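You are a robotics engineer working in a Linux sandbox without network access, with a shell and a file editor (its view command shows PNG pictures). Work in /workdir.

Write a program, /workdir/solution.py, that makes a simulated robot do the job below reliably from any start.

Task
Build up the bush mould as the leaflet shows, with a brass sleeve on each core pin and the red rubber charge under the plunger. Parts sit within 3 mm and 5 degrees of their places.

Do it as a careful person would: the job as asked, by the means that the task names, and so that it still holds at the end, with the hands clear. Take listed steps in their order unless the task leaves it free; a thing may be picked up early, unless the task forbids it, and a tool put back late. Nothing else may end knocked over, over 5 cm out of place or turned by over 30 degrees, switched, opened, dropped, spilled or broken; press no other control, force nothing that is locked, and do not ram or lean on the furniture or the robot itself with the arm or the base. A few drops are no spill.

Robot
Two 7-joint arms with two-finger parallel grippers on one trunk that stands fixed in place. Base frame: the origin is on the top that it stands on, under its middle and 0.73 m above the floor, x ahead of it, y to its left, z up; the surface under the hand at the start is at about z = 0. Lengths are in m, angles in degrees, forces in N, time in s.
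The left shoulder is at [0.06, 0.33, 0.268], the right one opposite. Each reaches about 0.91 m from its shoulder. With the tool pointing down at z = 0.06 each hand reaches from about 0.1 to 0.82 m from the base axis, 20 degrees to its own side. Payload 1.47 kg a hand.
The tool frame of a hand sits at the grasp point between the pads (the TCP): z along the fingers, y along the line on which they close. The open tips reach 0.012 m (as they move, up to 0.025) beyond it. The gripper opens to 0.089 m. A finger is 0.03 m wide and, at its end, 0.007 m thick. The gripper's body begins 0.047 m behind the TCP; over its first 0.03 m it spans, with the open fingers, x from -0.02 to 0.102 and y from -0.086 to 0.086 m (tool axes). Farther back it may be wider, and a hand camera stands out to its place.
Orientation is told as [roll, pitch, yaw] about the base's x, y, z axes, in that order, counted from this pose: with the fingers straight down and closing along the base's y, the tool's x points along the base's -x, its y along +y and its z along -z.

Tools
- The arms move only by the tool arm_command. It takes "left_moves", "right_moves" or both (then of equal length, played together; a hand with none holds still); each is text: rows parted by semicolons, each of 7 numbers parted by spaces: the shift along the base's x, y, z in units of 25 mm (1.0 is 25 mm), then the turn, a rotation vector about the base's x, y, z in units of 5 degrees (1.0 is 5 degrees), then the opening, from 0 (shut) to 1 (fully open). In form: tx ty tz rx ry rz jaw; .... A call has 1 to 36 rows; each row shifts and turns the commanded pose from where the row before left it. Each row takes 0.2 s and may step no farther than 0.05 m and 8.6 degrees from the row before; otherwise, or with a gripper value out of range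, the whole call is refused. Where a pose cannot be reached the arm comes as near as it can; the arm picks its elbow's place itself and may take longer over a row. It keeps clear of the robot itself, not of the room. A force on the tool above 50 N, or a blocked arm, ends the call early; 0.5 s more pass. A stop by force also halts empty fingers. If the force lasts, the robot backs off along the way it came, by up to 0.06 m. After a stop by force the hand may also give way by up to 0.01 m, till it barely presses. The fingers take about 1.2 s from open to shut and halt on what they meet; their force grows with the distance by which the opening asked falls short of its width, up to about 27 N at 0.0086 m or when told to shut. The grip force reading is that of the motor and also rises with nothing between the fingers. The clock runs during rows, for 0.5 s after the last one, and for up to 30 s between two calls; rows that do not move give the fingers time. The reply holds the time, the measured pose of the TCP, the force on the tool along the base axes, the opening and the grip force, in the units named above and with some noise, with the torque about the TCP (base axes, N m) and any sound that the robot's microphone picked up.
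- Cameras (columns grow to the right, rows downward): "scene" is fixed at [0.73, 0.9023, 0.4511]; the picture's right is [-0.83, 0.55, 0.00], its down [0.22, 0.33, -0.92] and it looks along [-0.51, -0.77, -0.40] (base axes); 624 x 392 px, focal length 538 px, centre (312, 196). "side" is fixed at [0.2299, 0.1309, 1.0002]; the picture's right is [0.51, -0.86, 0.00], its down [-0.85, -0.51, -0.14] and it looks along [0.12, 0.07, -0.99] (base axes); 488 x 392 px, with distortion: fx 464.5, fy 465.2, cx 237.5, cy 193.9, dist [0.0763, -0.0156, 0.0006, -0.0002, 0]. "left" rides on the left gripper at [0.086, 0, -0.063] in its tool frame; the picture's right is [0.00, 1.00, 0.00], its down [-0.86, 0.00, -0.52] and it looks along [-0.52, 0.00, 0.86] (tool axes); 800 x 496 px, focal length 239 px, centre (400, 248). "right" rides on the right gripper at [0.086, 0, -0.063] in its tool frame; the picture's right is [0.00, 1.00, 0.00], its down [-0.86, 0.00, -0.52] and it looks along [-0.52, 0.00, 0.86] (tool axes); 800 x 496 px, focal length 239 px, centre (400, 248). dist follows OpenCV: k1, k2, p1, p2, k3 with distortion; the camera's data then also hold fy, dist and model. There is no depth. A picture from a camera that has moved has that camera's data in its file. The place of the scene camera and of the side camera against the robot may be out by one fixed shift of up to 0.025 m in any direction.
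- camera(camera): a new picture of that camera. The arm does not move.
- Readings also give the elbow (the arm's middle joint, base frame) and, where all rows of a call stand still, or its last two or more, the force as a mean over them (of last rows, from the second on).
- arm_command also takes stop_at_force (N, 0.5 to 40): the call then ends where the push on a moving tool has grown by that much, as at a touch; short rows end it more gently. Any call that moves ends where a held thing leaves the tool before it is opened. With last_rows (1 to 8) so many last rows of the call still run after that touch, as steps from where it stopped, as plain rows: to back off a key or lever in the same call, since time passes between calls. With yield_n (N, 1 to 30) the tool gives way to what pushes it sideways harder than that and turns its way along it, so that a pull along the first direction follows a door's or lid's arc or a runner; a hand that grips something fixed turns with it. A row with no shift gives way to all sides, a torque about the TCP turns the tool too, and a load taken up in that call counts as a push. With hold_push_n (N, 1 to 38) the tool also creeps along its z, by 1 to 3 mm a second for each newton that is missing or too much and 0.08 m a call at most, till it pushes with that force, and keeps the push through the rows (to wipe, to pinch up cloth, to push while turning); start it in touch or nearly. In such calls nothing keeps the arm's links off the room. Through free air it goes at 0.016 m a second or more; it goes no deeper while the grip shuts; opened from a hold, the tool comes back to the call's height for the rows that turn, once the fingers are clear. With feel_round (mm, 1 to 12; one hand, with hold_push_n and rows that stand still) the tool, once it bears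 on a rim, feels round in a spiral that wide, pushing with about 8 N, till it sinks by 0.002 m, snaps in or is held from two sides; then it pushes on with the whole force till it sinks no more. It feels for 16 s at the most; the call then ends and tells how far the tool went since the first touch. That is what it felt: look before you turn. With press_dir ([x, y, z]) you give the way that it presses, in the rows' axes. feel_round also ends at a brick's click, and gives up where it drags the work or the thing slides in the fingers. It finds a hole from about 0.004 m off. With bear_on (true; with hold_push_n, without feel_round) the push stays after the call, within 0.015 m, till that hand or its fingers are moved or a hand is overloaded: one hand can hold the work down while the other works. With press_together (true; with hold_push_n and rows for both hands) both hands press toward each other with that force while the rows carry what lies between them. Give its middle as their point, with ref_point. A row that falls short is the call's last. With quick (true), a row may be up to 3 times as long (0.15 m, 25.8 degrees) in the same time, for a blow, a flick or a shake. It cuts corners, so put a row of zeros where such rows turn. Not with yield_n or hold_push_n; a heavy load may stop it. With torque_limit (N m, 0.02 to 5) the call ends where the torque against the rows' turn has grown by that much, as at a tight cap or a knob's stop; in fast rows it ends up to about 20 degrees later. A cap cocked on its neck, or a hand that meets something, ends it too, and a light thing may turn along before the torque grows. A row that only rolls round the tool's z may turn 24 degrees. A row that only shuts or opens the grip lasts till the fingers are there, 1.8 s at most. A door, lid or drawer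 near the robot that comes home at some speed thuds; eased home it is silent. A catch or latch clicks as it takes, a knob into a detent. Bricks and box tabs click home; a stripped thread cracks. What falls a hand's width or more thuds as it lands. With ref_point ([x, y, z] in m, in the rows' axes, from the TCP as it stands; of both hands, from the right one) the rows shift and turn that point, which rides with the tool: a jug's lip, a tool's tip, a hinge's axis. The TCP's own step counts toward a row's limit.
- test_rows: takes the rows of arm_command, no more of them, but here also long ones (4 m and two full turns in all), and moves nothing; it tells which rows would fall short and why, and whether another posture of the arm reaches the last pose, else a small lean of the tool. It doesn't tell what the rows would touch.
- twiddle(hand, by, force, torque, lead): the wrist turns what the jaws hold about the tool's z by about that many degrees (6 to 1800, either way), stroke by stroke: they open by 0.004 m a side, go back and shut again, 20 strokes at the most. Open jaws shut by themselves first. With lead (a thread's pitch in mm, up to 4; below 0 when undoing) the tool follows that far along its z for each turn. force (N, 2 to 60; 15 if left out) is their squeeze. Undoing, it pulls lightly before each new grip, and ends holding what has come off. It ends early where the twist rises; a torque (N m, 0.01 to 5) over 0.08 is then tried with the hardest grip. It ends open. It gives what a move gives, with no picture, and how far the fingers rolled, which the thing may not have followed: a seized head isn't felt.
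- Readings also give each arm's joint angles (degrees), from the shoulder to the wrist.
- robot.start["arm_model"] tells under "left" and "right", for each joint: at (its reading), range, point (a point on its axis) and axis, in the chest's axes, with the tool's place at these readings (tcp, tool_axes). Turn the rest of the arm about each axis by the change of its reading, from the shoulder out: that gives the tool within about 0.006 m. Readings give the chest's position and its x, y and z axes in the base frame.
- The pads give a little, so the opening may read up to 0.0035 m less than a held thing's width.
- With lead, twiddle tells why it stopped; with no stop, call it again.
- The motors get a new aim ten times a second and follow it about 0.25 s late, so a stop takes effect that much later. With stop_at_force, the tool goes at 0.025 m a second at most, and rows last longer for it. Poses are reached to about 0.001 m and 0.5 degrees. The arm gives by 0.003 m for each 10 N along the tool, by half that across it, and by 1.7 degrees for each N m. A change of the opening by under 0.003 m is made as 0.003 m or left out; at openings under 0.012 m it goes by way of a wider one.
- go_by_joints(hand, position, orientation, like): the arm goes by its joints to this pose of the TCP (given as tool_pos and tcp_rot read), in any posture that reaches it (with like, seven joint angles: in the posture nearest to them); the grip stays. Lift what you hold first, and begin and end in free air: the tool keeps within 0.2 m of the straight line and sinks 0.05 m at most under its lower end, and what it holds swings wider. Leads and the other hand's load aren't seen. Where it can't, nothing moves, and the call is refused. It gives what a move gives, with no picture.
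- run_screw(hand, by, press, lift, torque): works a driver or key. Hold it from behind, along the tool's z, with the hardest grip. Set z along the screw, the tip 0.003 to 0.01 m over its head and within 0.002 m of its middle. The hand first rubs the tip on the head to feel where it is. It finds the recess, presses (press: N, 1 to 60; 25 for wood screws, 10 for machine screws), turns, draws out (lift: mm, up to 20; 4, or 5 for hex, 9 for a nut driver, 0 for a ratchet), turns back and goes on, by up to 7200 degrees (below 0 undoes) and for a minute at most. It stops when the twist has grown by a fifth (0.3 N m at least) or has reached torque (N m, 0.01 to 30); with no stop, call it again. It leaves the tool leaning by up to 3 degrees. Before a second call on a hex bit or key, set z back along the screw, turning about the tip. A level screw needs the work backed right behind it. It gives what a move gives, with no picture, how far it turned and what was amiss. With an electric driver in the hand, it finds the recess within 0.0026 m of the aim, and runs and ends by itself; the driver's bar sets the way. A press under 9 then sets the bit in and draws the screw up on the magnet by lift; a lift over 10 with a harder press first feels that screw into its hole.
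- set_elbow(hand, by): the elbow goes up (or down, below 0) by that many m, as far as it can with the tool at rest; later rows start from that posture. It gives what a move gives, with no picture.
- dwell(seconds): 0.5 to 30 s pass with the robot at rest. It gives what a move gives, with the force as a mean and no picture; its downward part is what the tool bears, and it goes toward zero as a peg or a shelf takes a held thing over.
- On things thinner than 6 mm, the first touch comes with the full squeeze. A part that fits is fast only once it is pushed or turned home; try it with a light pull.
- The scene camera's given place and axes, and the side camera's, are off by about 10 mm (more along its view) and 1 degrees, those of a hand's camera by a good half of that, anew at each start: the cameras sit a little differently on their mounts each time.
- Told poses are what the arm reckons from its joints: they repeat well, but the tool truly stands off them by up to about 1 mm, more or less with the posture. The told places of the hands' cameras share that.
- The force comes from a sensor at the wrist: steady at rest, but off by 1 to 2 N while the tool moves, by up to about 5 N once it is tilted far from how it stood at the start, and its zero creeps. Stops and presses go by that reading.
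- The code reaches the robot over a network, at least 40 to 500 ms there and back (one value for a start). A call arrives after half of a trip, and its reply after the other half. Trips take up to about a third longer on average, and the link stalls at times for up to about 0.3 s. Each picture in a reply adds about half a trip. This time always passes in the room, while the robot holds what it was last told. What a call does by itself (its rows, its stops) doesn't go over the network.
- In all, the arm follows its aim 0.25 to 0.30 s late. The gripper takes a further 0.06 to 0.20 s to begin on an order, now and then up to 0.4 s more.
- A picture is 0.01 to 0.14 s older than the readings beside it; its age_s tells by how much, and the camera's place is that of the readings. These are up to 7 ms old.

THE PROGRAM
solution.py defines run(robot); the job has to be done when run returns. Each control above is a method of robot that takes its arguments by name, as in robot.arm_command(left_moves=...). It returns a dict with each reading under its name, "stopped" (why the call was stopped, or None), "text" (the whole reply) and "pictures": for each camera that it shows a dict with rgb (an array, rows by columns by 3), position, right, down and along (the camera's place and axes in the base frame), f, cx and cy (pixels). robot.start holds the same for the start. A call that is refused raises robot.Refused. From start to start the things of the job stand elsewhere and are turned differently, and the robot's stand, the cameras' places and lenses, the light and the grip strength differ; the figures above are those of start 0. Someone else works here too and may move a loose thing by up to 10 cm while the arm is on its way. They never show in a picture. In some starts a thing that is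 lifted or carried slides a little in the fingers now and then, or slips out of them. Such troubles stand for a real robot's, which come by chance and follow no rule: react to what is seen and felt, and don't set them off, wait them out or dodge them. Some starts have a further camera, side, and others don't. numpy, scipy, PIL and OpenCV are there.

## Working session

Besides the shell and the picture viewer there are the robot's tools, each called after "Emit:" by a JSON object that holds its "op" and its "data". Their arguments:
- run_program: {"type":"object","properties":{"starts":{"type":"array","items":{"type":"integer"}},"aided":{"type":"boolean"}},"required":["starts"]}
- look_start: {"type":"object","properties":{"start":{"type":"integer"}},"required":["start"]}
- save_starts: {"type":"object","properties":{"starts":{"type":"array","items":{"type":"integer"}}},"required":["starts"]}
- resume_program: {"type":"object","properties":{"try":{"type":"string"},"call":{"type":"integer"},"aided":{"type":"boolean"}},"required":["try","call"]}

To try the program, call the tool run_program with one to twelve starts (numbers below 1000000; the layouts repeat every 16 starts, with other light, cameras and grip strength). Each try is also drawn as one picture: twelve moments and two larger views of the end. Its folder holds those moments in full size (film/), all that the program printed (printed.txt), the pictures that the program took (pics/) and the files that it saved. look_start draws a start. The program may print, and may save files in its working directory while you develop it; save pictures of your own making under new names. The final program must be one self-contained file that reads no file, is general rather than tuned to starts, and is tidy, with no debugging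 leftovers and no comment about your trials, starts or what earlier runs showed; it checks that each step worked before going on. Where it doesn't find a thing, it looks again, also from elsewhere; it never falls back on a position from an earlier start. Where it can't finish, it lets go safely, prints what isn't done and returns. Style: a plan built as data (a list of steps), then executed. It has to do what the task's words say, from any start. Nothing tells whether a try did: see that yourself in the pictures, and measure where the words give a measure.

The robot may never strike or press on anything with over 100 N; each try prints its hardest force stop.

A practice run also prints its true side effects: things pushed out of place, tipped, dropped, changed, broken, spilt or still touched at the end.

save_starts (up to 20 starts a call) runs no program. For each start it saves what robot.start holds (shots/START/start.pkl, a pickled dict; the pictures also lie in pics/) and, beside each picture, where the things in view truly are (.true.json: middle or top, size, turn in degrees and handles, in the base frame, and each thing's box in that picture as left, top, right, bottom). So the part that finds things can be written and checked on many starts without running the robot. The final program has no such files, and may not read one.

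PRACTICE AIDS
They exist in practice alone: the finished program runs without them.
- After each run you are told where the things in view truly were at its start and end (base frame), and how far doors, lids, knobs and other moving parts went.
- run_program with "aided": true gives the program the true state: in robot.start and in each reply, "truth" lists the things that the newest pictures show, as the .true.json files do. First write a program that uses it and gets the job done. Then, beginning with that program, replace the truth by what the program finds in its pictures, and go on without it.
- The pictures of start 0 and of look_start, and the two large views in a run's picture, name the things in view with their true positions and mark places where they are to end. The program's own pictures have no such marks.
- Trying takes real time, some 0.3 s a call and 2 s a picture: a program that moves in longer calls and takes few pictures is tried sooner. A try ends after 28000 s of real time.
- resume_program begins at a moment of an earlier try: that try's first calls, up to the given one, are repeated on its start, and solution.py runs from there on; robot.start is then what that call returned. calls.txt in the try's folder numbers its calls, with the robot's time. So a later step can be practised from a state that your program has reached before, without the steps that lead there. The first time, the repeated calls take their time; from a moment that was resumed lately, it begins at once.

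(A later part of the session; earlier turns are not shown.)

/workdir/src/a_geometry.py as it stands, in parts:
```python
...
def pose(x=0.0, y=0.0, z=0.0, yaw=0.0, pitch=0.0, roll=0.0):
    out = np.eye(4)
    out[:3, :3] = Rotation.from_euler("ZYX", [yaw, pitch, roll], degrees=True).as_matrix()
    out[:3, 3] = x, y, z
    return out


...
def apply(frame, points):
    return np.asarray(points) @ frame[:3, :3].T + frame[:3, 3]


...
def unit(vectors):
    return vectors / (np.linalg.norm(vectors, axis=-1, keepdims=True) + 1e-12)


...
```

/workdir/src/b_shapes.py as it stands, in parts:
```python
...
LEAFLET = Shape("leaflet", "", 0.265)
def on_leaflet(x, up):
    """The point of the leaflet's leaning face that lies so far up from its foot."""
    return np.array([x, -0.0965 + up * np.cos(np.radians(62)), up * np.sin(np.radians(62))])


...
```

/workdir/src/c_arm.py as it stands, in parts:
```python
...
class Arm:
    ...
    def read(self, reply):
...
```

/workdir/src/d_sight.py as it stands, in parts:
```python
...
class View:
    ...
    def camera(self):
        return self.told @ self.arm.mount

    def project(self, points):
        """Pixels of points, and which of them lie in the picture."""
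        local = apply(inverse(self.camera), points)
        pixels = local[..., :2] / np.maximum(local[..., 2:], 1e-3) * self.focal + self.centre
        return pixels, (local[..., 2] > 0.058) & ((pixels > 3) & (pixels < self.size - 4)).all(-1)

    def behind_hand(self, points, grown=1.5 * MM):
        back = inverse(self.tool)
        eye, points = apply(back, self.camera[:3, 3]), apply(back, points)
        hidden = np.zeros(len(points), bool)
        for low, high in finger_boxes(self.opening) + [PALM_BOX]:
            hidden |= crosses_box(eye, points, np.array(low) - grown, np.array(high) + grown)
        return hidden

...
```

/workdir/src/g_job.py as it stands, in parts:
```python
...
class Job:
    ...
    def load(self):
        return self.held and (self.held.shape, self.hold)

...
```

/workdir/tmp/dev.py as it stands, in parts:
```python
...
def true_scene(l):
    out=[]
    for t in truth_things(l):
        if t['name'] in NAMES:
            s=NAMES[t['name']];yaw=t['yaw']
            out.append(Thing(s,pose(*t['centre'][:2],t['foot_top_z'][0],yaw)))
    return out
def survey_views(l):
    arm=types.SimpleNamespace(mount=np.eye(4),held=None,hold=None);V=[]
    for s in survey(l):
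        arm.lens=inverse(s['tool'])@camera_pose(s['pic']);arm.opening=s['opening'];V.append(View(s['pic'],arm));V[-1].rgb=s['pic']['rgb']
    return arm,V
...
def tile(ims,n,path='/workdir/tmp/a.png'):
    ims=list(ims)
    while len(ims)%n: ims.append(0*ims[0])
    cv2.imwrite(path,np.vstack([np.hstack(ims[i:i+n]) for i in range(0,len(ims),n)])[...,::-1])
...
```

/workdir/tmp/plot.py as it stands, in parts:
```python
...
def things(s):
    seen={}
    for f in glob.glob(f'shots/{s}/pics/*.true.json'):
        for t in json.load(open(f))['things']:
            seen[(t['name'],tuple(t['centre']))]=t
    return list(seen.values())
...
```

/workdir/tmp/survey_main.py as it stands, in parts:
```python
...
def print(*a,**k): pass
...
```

View /workdir/start0/pics/000_scene.png

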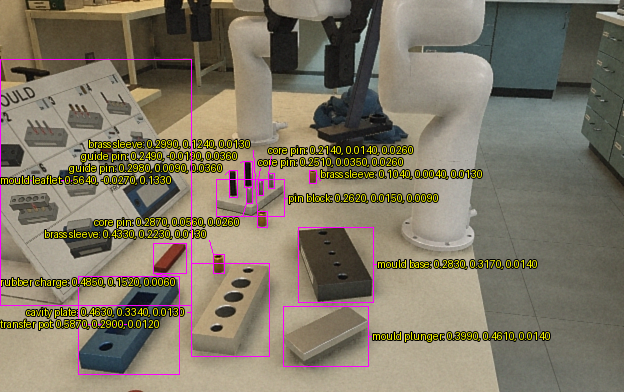

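```bash
cd /workdir; cat tmp/sv.py | head -40; cat tmp/plot.py | head -20; ls shots pics | head -50; sed -n 120,200p <(grep -v '^    ' runs/008_start6/log.txt | cut -c1-200)
```

```text
import pickle,glob,sys,numpy as np,cv2
def survey(l): return pickle.load(open(glob.glob(f'/workdir/runs/00[56]_start{l+16}/survey.pkl')[0],'rb'))
if __name__=='__main__':
    S=survey(int(sys.argv[1]))
    ims=[cv2.resize(s['pic']['rgb'],(600,372),interpolation=cv2.INTER_AREA) for s in S]
    cv2.imwrite('tmp/a.png',np.vstack([np.hstack(ims[i:i+3]) for i in (0,3,6)])[...,::-1])
    print({k:v for k,v in S[0]['pic'].items() if k!='rgb'})
import json,pickle,glob,cv2,numpy as np
def things(s):
    seen={}
    for f in glob.glob(f'shots/{s}/pics/*.true.json'):
        for t in json.load(open(f))['things']:
            seen[(t['name'],tuple(t['centre']))]=t
    return list(seen.values())
if __name__=='__main__':
  col={'mould base':(40,40,40),'cavity plate':(160,160,160),'transfer pot':(200,80,0),'rubber charge':(0,0,220),'mould plunger':(0,160,0),'mould leaflet':(200,0,200),'pin block':(0,200,200),'brass sleeve':(0,140,255)}
  S=450
  W=np.full((4*S,4*S+200,3),255,np.uint8)
  for s in range(16):
    im=np.full((S,S+50,3),255,np.uint8)
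    P=lambda x,y:(int((0.72-y)*400),int((0.95-x)*400))
    for g in np.arange(-0.5,1,0.1):
        cv2.line(im,P(g,-1),P(g,1),(235,235,235));cv2.line(im,P(-1,g),P(1,g),(235,235,235))
    for y in (.33,-.33,0): cv2.circle(im,P(.06 if y else 0,y),26 if y else 18,(0,0,0))
    d=pickle.load(open(f'shots/{s}/start.pkl','rb'))
    for h in('left','right'): cv2.drawMarker(im,P(*d[h+'_tool_pos'][:2]),(0,0,0))
    for t in things(s):
pics:

shots:
0
1
10
11
12
13
14
15
2
3
4
5
6
7
8
9
locate cavity plate 0.008 [(0.44, '(735.4 79.8 0.0 | 175.1 0.0 0.0)')]
close (735.4 79.8 0.0 | 175.1 0.0 0.0) (735.5 79.9 0.0 | 175.1 0.0 0.0) 0.77
at pick (-0.2 0.1 -0.6 | 0.0 -0.1 -0.0)
hold [ 1.05  0.64 -0.97] [ 0.04 -0.03  0.03] 0.68
hold [ 0.09 -0.22 -0.49] [-0.09 -0.77  0.25] 0.57
locate base 0.008 [(0.25, '(578.9 44.4 -0.0 | 88.8 0.0 0.0)')]
locate base 0.13 [(0.25, '(578.9 44.4 0.0 | 88.8 0.0 0.0)'), (0.11, '(579.8 78.6 -0.0 | 88.4 0.0 0.0)')]
hold [-0.08  0.21  0.52] [-0.05  0.88 -0.26] 0.65
locate base 0.008 [(0.27, '(578.1 44.6 -0.0 | 89.3 0.0 0.0)')]
locate base 0.13 [(0.27, '(578.1 44.6 0.0 | 89.3 0.0 0.0)'), (0.14, '(577.5 10.8 -0.0 | 89.3 0.0 0.0)')]
hold [-0.   -0.03  0.05] [ 0.09 -0.14  0.  ] 0.76
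at mouth (0.5 -0.3 0.4 | -0.3 -0.1 -0.3)
underside at 0.029
placed (578.7 44.7 0.0 | 89.2 0.0 0.0) 0.82 (-0.0 -0.1 0.6 | -0.1 0.0 0.2) 0.87
==== transfer pot
grip left 1.66 (15.5 0.0 33.2 | 0.0 14.0 0.0) 0 0 0.068 0
locate transfer pot 0.008 [(0.79, '(747.7 -25.3 0.0 | 167.8 0.0 0.0)')]
close (747.7 -25.3 0.0 | 167.8 0.0 0.0) (747.3 -25.5 0.0 | 167.7 0.0 0.0) 0.87
at pick (0.2 0.7 0.2 | 0.0 0.1 0.2)
hold [ 0.68  1.28 -0.29] [-0.05 -0.19 -0.01] 0.84
hold [-0.09 -0.02 -0.07] [0.13 0.07 0.02] 0.86
locate base 0.008 [(0.06, '(582.5 44.4 0.0 | 93.2 0.0 0.0)')]
locate base 0.13 [(0.23, '(512.1 82.0 0.0 | 89.2 0.0 0.0)'), (0.19, '(474.7 83.1 0.0 | 89.1 0.0 0.0)')]
hold [ 0.02  0.03 -0.  ] [ 0.06 -0.01  0.01] 0.86
locate base 0.008 [(0.08, '(568.0 43.9 -0.0 | 89.1 0.0 0.0)')]
locate base 0.13 [(0.23, '(686.2 78.8 0.0 | 89.5 0.0 0.0)'), (0.1, '(579.0 86.4 0.0 | 89.2 0.0 0.0)')]
hold [ 0.   -0.01  0.01] [-0.04 -0.   -0.02] 0.90
at mouth (-0.2 -0.1 0.6 | 0.2 -0.3 0.2)
underside at 0.0544
placed (579.4 45.3 0.0 | 89.6 0.0 0.0) 0.66 (0.0 -0.1 0.3 | 0.0 0.2 0.1) 0.79
==== rubber charge
grip left 0.58 (0.0 0.0 30.3 | 0.0 0.0 0.0) 180 0 0.036 0
locate rubber charge 0.008 [(0.7, '(710.6 275.1 0.0 | 72.6 0.0 0.0)')]
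close (710.6 275.1 -0.0 | 72.6 0.0 0.0) (710.3 274.6 0.0 | 72.7 0.0 0.0) 0.72
at pick (-0.1 -0.2 -1.3 | 0.2 0.3 0.0)
hold [-3.5   0.62  2.44] [-0.04 -1.02 -0.28] 0.72
hold [-0.16  0.08  0.48] [-0.04 -0.51 -0.04] 0.76
locate base 0.008 [(0.21, '(579.5 45.6 0.0 | 89.7 0.0 0.0)')]
locate base 0.13 [(0.22, '(578.1 45.7 0.0 | 89.3 0.0 0.0)'), (0.08, '(579.4 16.6 -0.0 | 89.7 0.0 0.0)')]
hold [0.62 0.02 0.13] [ 0.   -0.68 -0.11] 0.70
base (579.1 45.4 0.0 | 89.8 0.0 0.0) 0.75
at mouth (-0.3 -0.2 -0.4 | -0.1 0.1 -0.2)
underside at 0.0705
placed (579.5 45.4 0.0 | 89.5 0.0 0.0) 0.75 (0.0 -0.0 0.0 | 0.0 0.0 -0.0) 0.0
==== plunger
grip left 0.06 (0.0 0.0 38.0 | 0.0 0.0 0.0) 180 0 0.056 0
locate plunger 0.008 [(0.37, '(567.1 251.3 0.0 | 26.2 0.0 0.0)')]
locate plunger 0.13 [(0.42, '(568.3 251.9 0.0 | 26.2 0.0 0.0)'), (0.13, '(532.3 363.4 0.0 | 0.1 0.0 0.0)')]
close (568.3 251.9 0.0 | 26.2 0.0 0.0) (568.0 251.7 0.0 | 26.2 0.0 0.0) 0.69
at pick (0.1 0.2 -0.0 | -0.1 0.0 0.0)
hold [-0.22 -0.32 -0.32] [-0.14 -0.19 -0.26] 0.82
hold [-0.21  0.38  0.21] [-0.05 -0.07 -0.61] 0.72
locate base 0.008 [(0.21, '(578.9 45.3 0.0 | 89.4 0.0 0.0)')]
locate base 0.13 [(0.21, '(578.9 45.3 0.0 | 89.4 0.0 0.0)'), (0.1, '(578.6 16.8 0.0 | 89.4 0.0 0.0)')]
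hold [-0.19 -0.24  0.76] [-0.16  0.78  0.19] 0.73
locate base 0.008 [(0.24, '(578.9 45.0 0.0 | 89.6 0.0 0.0)')]
locate base 0.13 [(0.24, '(578.9 45.0 0.0 | 89.6 0.0 0.0)'), (0.12, '(578.5 16.2 -0.0 | 89.6 0.0 0.0)')]
hold [ 0.06  0.07 -0.45] [-0.15 -0.72 -0.27] 0.73
at mouth (-0.0 0.3 0.0 | 0.2 0.2 0.1)
underside at 0.0706
placed (580.1 45.2 0.0 | 89.5 0.0 0.0) 0.69 (0.6 -0.1 -0.7 | -0.2 -0.1 -0.1) 0.87
```

```bash
cd /workdir; cat > tmp/t20.py <<'E'
exec(open('/workdir/tmp/dev.py').read())
M=pickle.load(open('/workdir/tmp/mounts.pkl','rb'))
ims=[]
for l in range(16):
    arm,V=survey_views(l); arm.mount=M[l]
    sc=true_scene(l); lf=[t for t in sc if t.shape is LEAFLET][0]
    best=None
    xs=np.linspace(-0.215,0.215,480); us=np.linspace(0.30,0,300)
    for flip in (0,180):
      P=np.array([[on_leaflet(x,u) for x in xs] for u in us]); P=apply(lf.pose@pose(yaw=flip),P)
      n=(lf.pose@pose(yaw=flip))[:3,:3]@np.array([0,-np.sin(np.radians(62)),np.cos(np.radians(62))])
      if n[1]<0: continue
      for v in V:
        px,seen=v.project(P); d=v.camera[:3,3]-P[150,240]
        sc_=seen.mean()*(unit(d)@n)/np.linalg.norm(d)*(1-v.behind_hand(P[::10,::10].reshape(-1,3)).mean())
        if best is None or sc_>best[0]: best=(sc_,cv2.remap(v.rgb,*px.astype(np.float32).transpose(2,0,1),cv2.INTER_CUBIC))
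    ims.append(best[1])
tile(ims,4)
E
python tmp/t20.py
```

```text
(no output)
```

View /workdir/tmp/a.png

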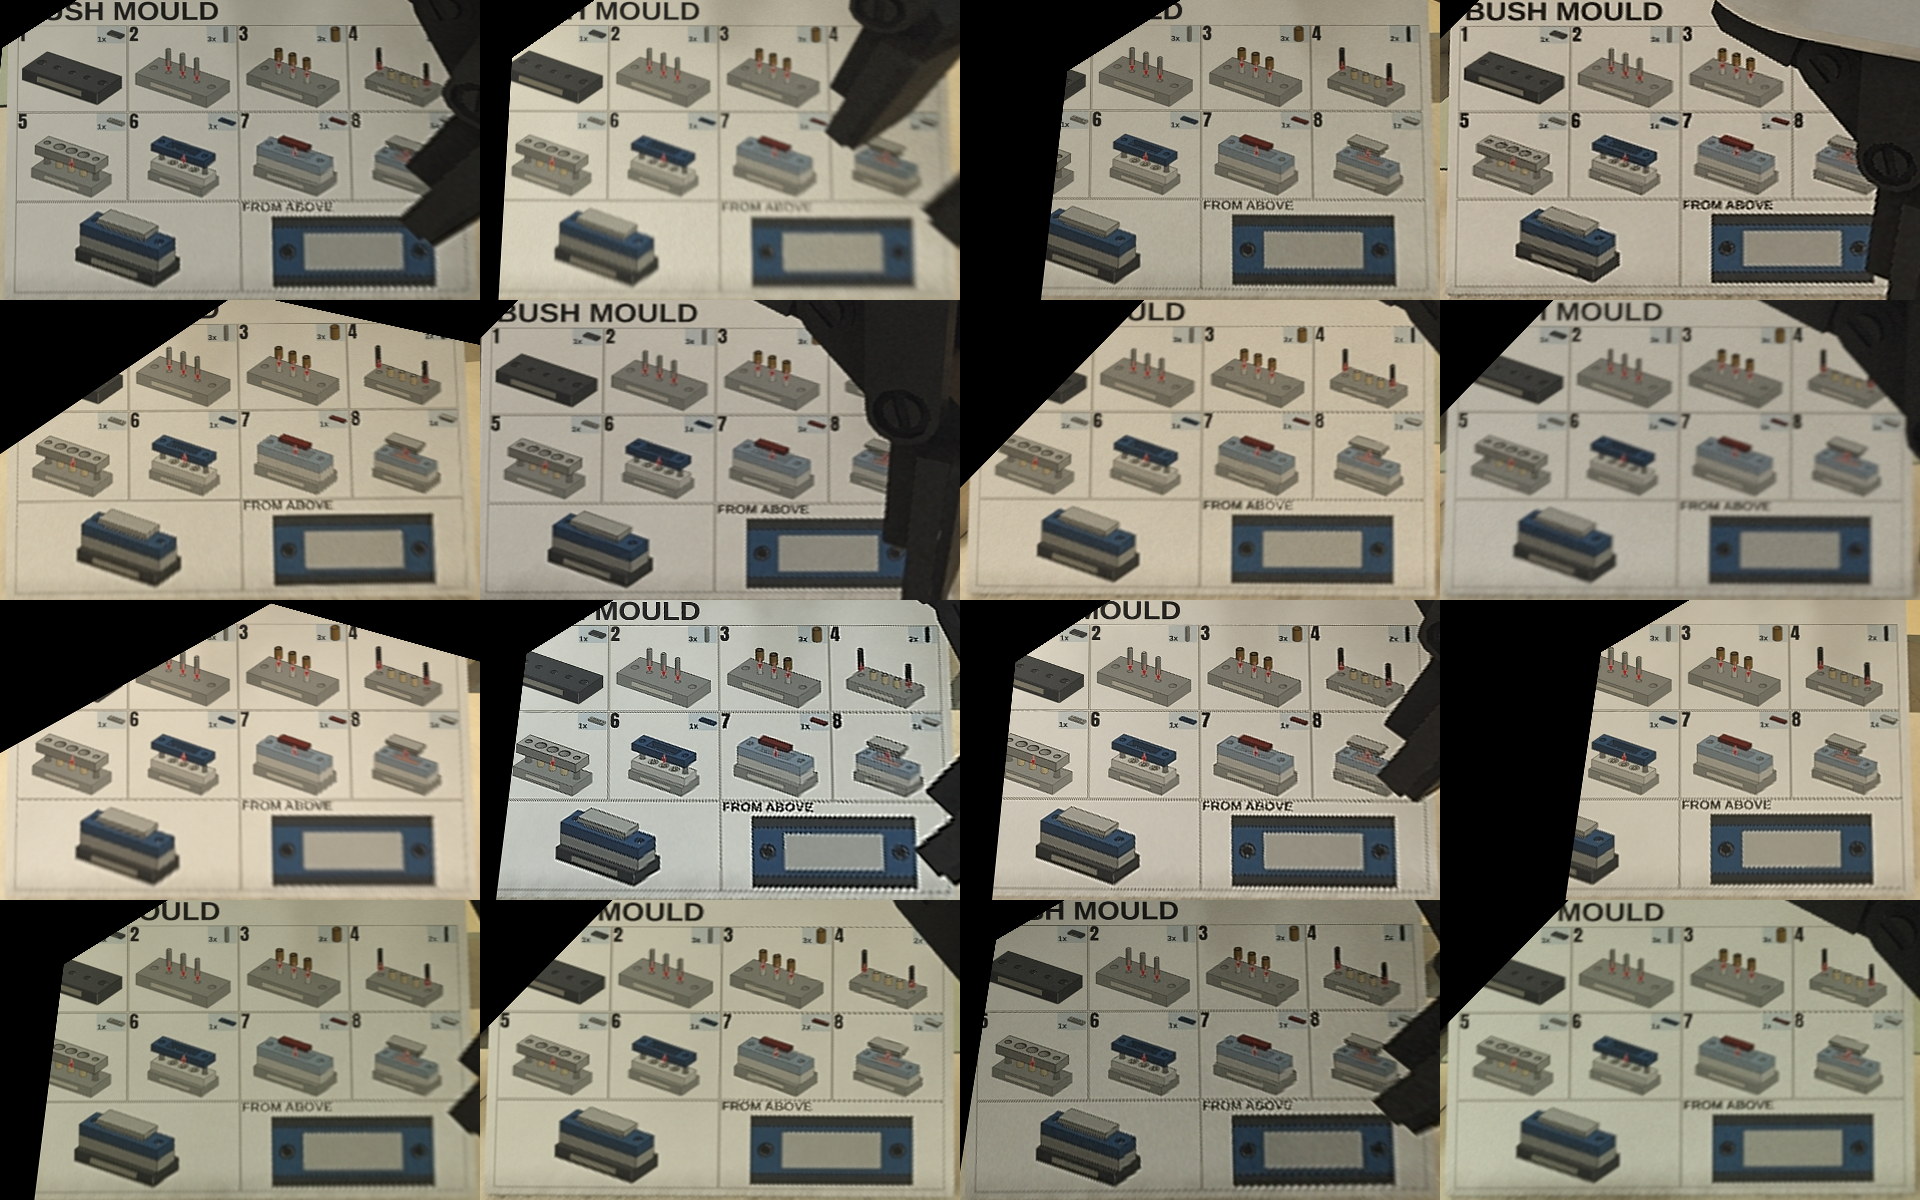

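```bash
cd /workdir; python - <<'E'
import json
d=json.load(open('shots/0/pics/000_left.true.json'))
print({k:v for k,v in d.items() if k!='things'})
for t in d['things'][:4]: print(t)
import sys; sys.path.insert(0,'tmp')
from plot import things
for l in range(16): print(l, sorted({t['name'] for t in things(l)}-{'mould base','cavity plate','transfer pot','rubber charge','mould plunger','mould leaflet','pin block','brass sleeve','core pin','guide pin'}))
E
sed -n 1,60p <(grep -A70 '==== core pin 2' runs/008_start6/log.txt | cut -c1-170) | head -48
```

```text
{'time_s': 0.0}
{'name': 'mould base', 'centre': [0.283, 0.317, 0.014], 'size': [0.17, 0.08, 0.028], 'yaw': 66.0, 'tilt': 0, 'foot_top_z': [0.0, 0.028], 'box': [237, 0, 378, 124]}
{'name': 'core pin', 'centre': [0.287, 0.056, 0.026], 'size': [0.01, 0.01, 0.043], 'yaw': 120.0, 'tilt': 0, 'foot_top_z': [0.004, 0.047], 'box': [94, 61, 126, 74]}
{'name': 'core pin', 'centre': [0.251, 0.035, 0.026], 'size': [0.01, 0.01, 0.043], 'yaw': 120.0, 'tilt': 0, 'foot_top_z': [0.004, 0.047], 'box': [57, 23, 94, 40]}
{'name': 'core pin', 'centre': [0.214, 0.014, 0.026], 'size': [0.01, 0.01, 0.043], 'yaw': 120.0, 'tilt': 0, 'foot_top_z': [0.004, 0.047]}
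0 ['rubber puck']
1 ['rubber puck']
2 []
3 []
4 ['rubber puck']
5 []
6 []
7 []
8 ['rubber puck']
9 []
10 ['rubber puck']
11 ['rubber puck']
12 ['rubber puck']
13 []
14 ['rubber puck']
15 []
==== core pin 2
grip left 0.01 (0.0 0.0 52.2 | 0.0 0.0 0.0) 315 30 0.024 0
    123.5 l (363.0 73.3 122.6 | 147.8 0.1 0.0) F[-0.3, 0.2, 0.0] T[-0.03, -0.06, 0.0] w23.5 g0 j[0, 141, 8] 
    view 20
locate pin block 0.008 [(0.55, '(368.1 50.1 0.0 | -167.1 0.0 0.0)')]
    126.9 l (362.9 72.5 84.7 | 147.8 0.0 0.0) F[-0.2, 0.0, 0.2] T[0.0, -0.03, 0.0] w23.5 g0 j[1, 143, 8] 
    view 21
close (363.0 72.6 4.0 | -167.1 0.0 0.0) (362.5 73.4 4.0 | -167.1 0.0 0.0) 0.71
    128.4 l (362.3 73.3 84.8 | 147.8 0.0 0.0) F[-0.2, 0.0, 0.2] T[0.0, -0.03, 0.01] w23.5 g0 j[1, 143, 8] 
    131.5 l (362.8 73.6 55.6 | 148.3 0.0 0.0) F[-0.2, 0.0, 0.2] T[-0.01, -0.03, 0.0] w23.5 g0 j[1, 144, 9] 
at pick (0.1 -0.3 0.6 | -0.4 0.0 0.0)
    133.4 l (362.7 73.4 55.5 | 148.3 0.0 0.1) F[-0.7, -1.0, 0.2] T[-0.04, -0.02, 0.0] w9.9 g28 j[1, 144, 9] 
    135.5 l (362.6 73.4 75.5 | 148.3 0.0 0.0) F[-0.1, 0.1, -0.1] T[-0.02, -0.02, 0.0] w9.9 g27 j[1, 144, 9] 
    137.6 l (362.4 73.4 149.9 | 148.3 0.0 0.0) F[-0.1, 0.0, -0.1] T[0.0, -0.02, -0.01] w9.9 g27 j[1, 139, 8] 
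    view 22
hold [0.06 0.48 0.03] [-0.07  0.23 -0.  ] 0.60
    140.5 l (578.2 45.0 149.5 | 119.6 -0.1 0.2) F[-0.3, 0.1, -0.2] T[-0.02, -0.04, 0.0] w9.9 g27 j[-3, 93, -33] 
    view 23
hold [ 0.01  0.22 -0.31] [-0.04  0.11  0.  ] 0.61
locate base 0.008 [(0.66, '(578.1 44.4 -0.0 | 89.4 0.0 0.0)')]
    142.4 l (579.5 44.4 149.5 | 119.9 -0.6 0.0) F[-0.4, 0.1, -0.1] T[-0.01, -0.05, 0.0] w9.9 g27 j[-4, 92, -32] 
    145.9 l (578.8 44.1 90.7 | 119.9 -0.6 0.0) F[-0.3, 0.1, -0.1] T[-0.01, -0.04, 0.01] w9.9 g27 j[-3, 96, -32] 
    view 24
hold [ 0.03  0.07 -0.01] [-0.06  0.09  0.  ] 0.61
base (578.0 44.4 0.0 | 89.3 0.0 0.0) 0.73
    147.8 l (578.4 44.8 81.9 | 119.9 -0.1 0.0) F[-0.2, 0.1, 0.1] T[-0.01, -0.03, 0.01] w9.9 g27 j[-3, 97, -32] 
    149.1 l (578.5 44.6 82.7 | 119.4 -0.6 0.0) F[-0.2, 0.0, -0.1] T[0.0, -0.03, 0.0] w9.9 g27 j[-3, 96, -33] 
    150.4 l (578.2 44.9 81.6 | 119.9 -0.6 -0.5) F[-0.2, 0.2, 0.1] T[-0.03, -0.03, 0.0] w9.9 g27 j[-3, 97, -32] 
at mouth (-0.5 0.4 0.6 | -0.1 -0.2 0.4)
    154.4 l (577.8 44.7 61.4 | 119.8 -0.1 0.2) F[-1.4, -0.3, 0.6] T[-0.04, -0.02, 0.01] w9.9 g27 j[-2, 97, -33] stopped in row 17 (left hand): the force on the tool chang
underside at 0.0102
    155.7 l (577.9 44.8 61.4 | 119.8 -0.1 0.4) F[-2.8, -0.8, 0.9] T[-0.05, 0.02, 0.01] w9.9 g27 j[-2, 97, -33] 
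    157.2 l (579.1 45.3 61.2 | 119.8 -0.1 -0.1) F[-0.3, 0.1, 0.0] T[-0.02, -0.04, 0.0] w18.7 g0 j[-3, 97, -32] 
    159.5 l (578.8 44.5 103.3 | 119.8 -0.1 -0.1) F[-0.4, 0.1, 0.1] T[-0.01, -0.06, 0.0] w18.7 g0 j[-2, 96, -32] 
    view 25
placed (578.0 44.3 0.0 | 89.3 0.0 0.0) 0.74 (-0.0 0.1 0.9 | 0.0 -0.0 -0.0) 0.65
    161.2 l (578.8 44.5 123.5 | 119.8 -0.1 -0.1) F[-0.2, 0.1, 0.1] T[-0.02, -0.03, 0.0] w18.7 g0 j[-2, 95, -32] 
==== core pin 3
grip left 0.01 (0.0 0.0 52.2 | 0.0 0.0 0.0) 300 30 0.024 0
    164.4 l (322.4 63.5 122.6 | 133.0 -0.3 0.0) F[-0.3, 0.1, 0.2] T[-0.01, -0.04, 0.0] w23.5 g0 j[4, 145, -2] 
    view 26
locate pin block 0.008 [(0.56, '(368.4 50.9 0.0 | -167.1 0.0 0.0)')]
    167.8 l (322.4 64.2 85.1 | 132.9 0.2 0.1) F[-0.3, 0.1, 0.1] T[-0.01, -0.05, 0.0] w23.5 g0 j[4, 148, -2] 
    view 27
close (322.4 63.9 4.0 | -167.1 0.0 0.0) (321.7 64.3 4.0 | -167.1 0.0 0.0) 0.67
    169.3 l (322.4 64.2 85.1 | 132.9 0.2 0.1) F[-0.3, 0.1, 0.1] T[-0.02, -0.05, 0.0] w23.5 g0 j[4, 148, -2] 
    170.6 l (320.7 64.6 84.7 | 133.0 -0.3 0.0) F[-0.3, 0.1, 0.1] T[-0.01, -0.04, 0.0] w23.5 g0 j[5, 148, -2] 
    173.7 l (321.6 64.3 56.3 | 132.5 0.1 0.1) F[-0.3, -0.1, 0.1] T[0.01, -0.04, 0.01] w23.5 g0 j[5, 149, -2] 
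```

```bash
cd /workdir; python - <<'E'
import sys,numpy as np; sys.path.insert(0,'tmp')
from plot import things
for l in range(16):
    T=things(l)
    for p in T:
        if p['name']=='rubber puck':
            d=sorted((round(np.hypot(*(np.array(t['centre'][:2])-p['centre'][:2])),3),t['name']) for t in T if t['name']!='rubber puck')
            print(l,p['centre'],p['size'],d[:2])
E
grep -h "stopped" runs/008_start*/log.txt | sed 's/.*stopped/stopped/' | sed 's/row [0-9]*//' | cut -c1-250 | sort | uniq -c | sort -rn | head -5
```

```text
0 [0.548, 0.513, 0.006] [0.029, 0.029, 0.012] [(np.float64(0.158), 'mould plunger'), (np.float64(0.198), 'cavity plate')]
1 [0.548, 0.513, 0.006] [0.029, 0.029, 0.012] [(np.float64(0.11), 'mould plunger'), (np.float64(0.192), 'cavity plate')]
4 [0.619, 0.583, 0.006] [0.029, 0.029, 0.012] [(np.float64(0.132), 'mould plunger'), (np.float64(0.262), 'cavity plate')]
8 [0.619, 0.583, 0.006] [0.029, 0.029, 0.012] [(np.float64(0.202), 'cavity plate'), (np.float64(0.231), 'transfer pot')]
10 [0.548, 0.513, 0.006] [0.029, 0.029, 0.012] [(np.float64(0.12), 'mould plunger'), (np.float64(0.228), 'brass sleeve')]
11 [0.583, 0.548, 0.006] [0.029, 0.029, 0.012] [(np.float64(0.15), 'mould plunger'), (np.float64(0.161), 'cavity plate')]
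12 [0.548, 0.513, 0.006] [0.029, 0.029, 0.012] [(np.float64(0.14), 'cavity plate'), (np.float64(0.227), 'transfer pot')]
14 [0.548, 0.513, 0.006] [0.029, 0.029, 0.012] [(np.float64(0.191), 'mould plunger'), (np.float64(0.203), 'cavity plate')]
     41 stopped in  (left hand): the force on the tool changed by as much as was asked; the commanded pose now lies on the row's line, as far along as the tool got
```

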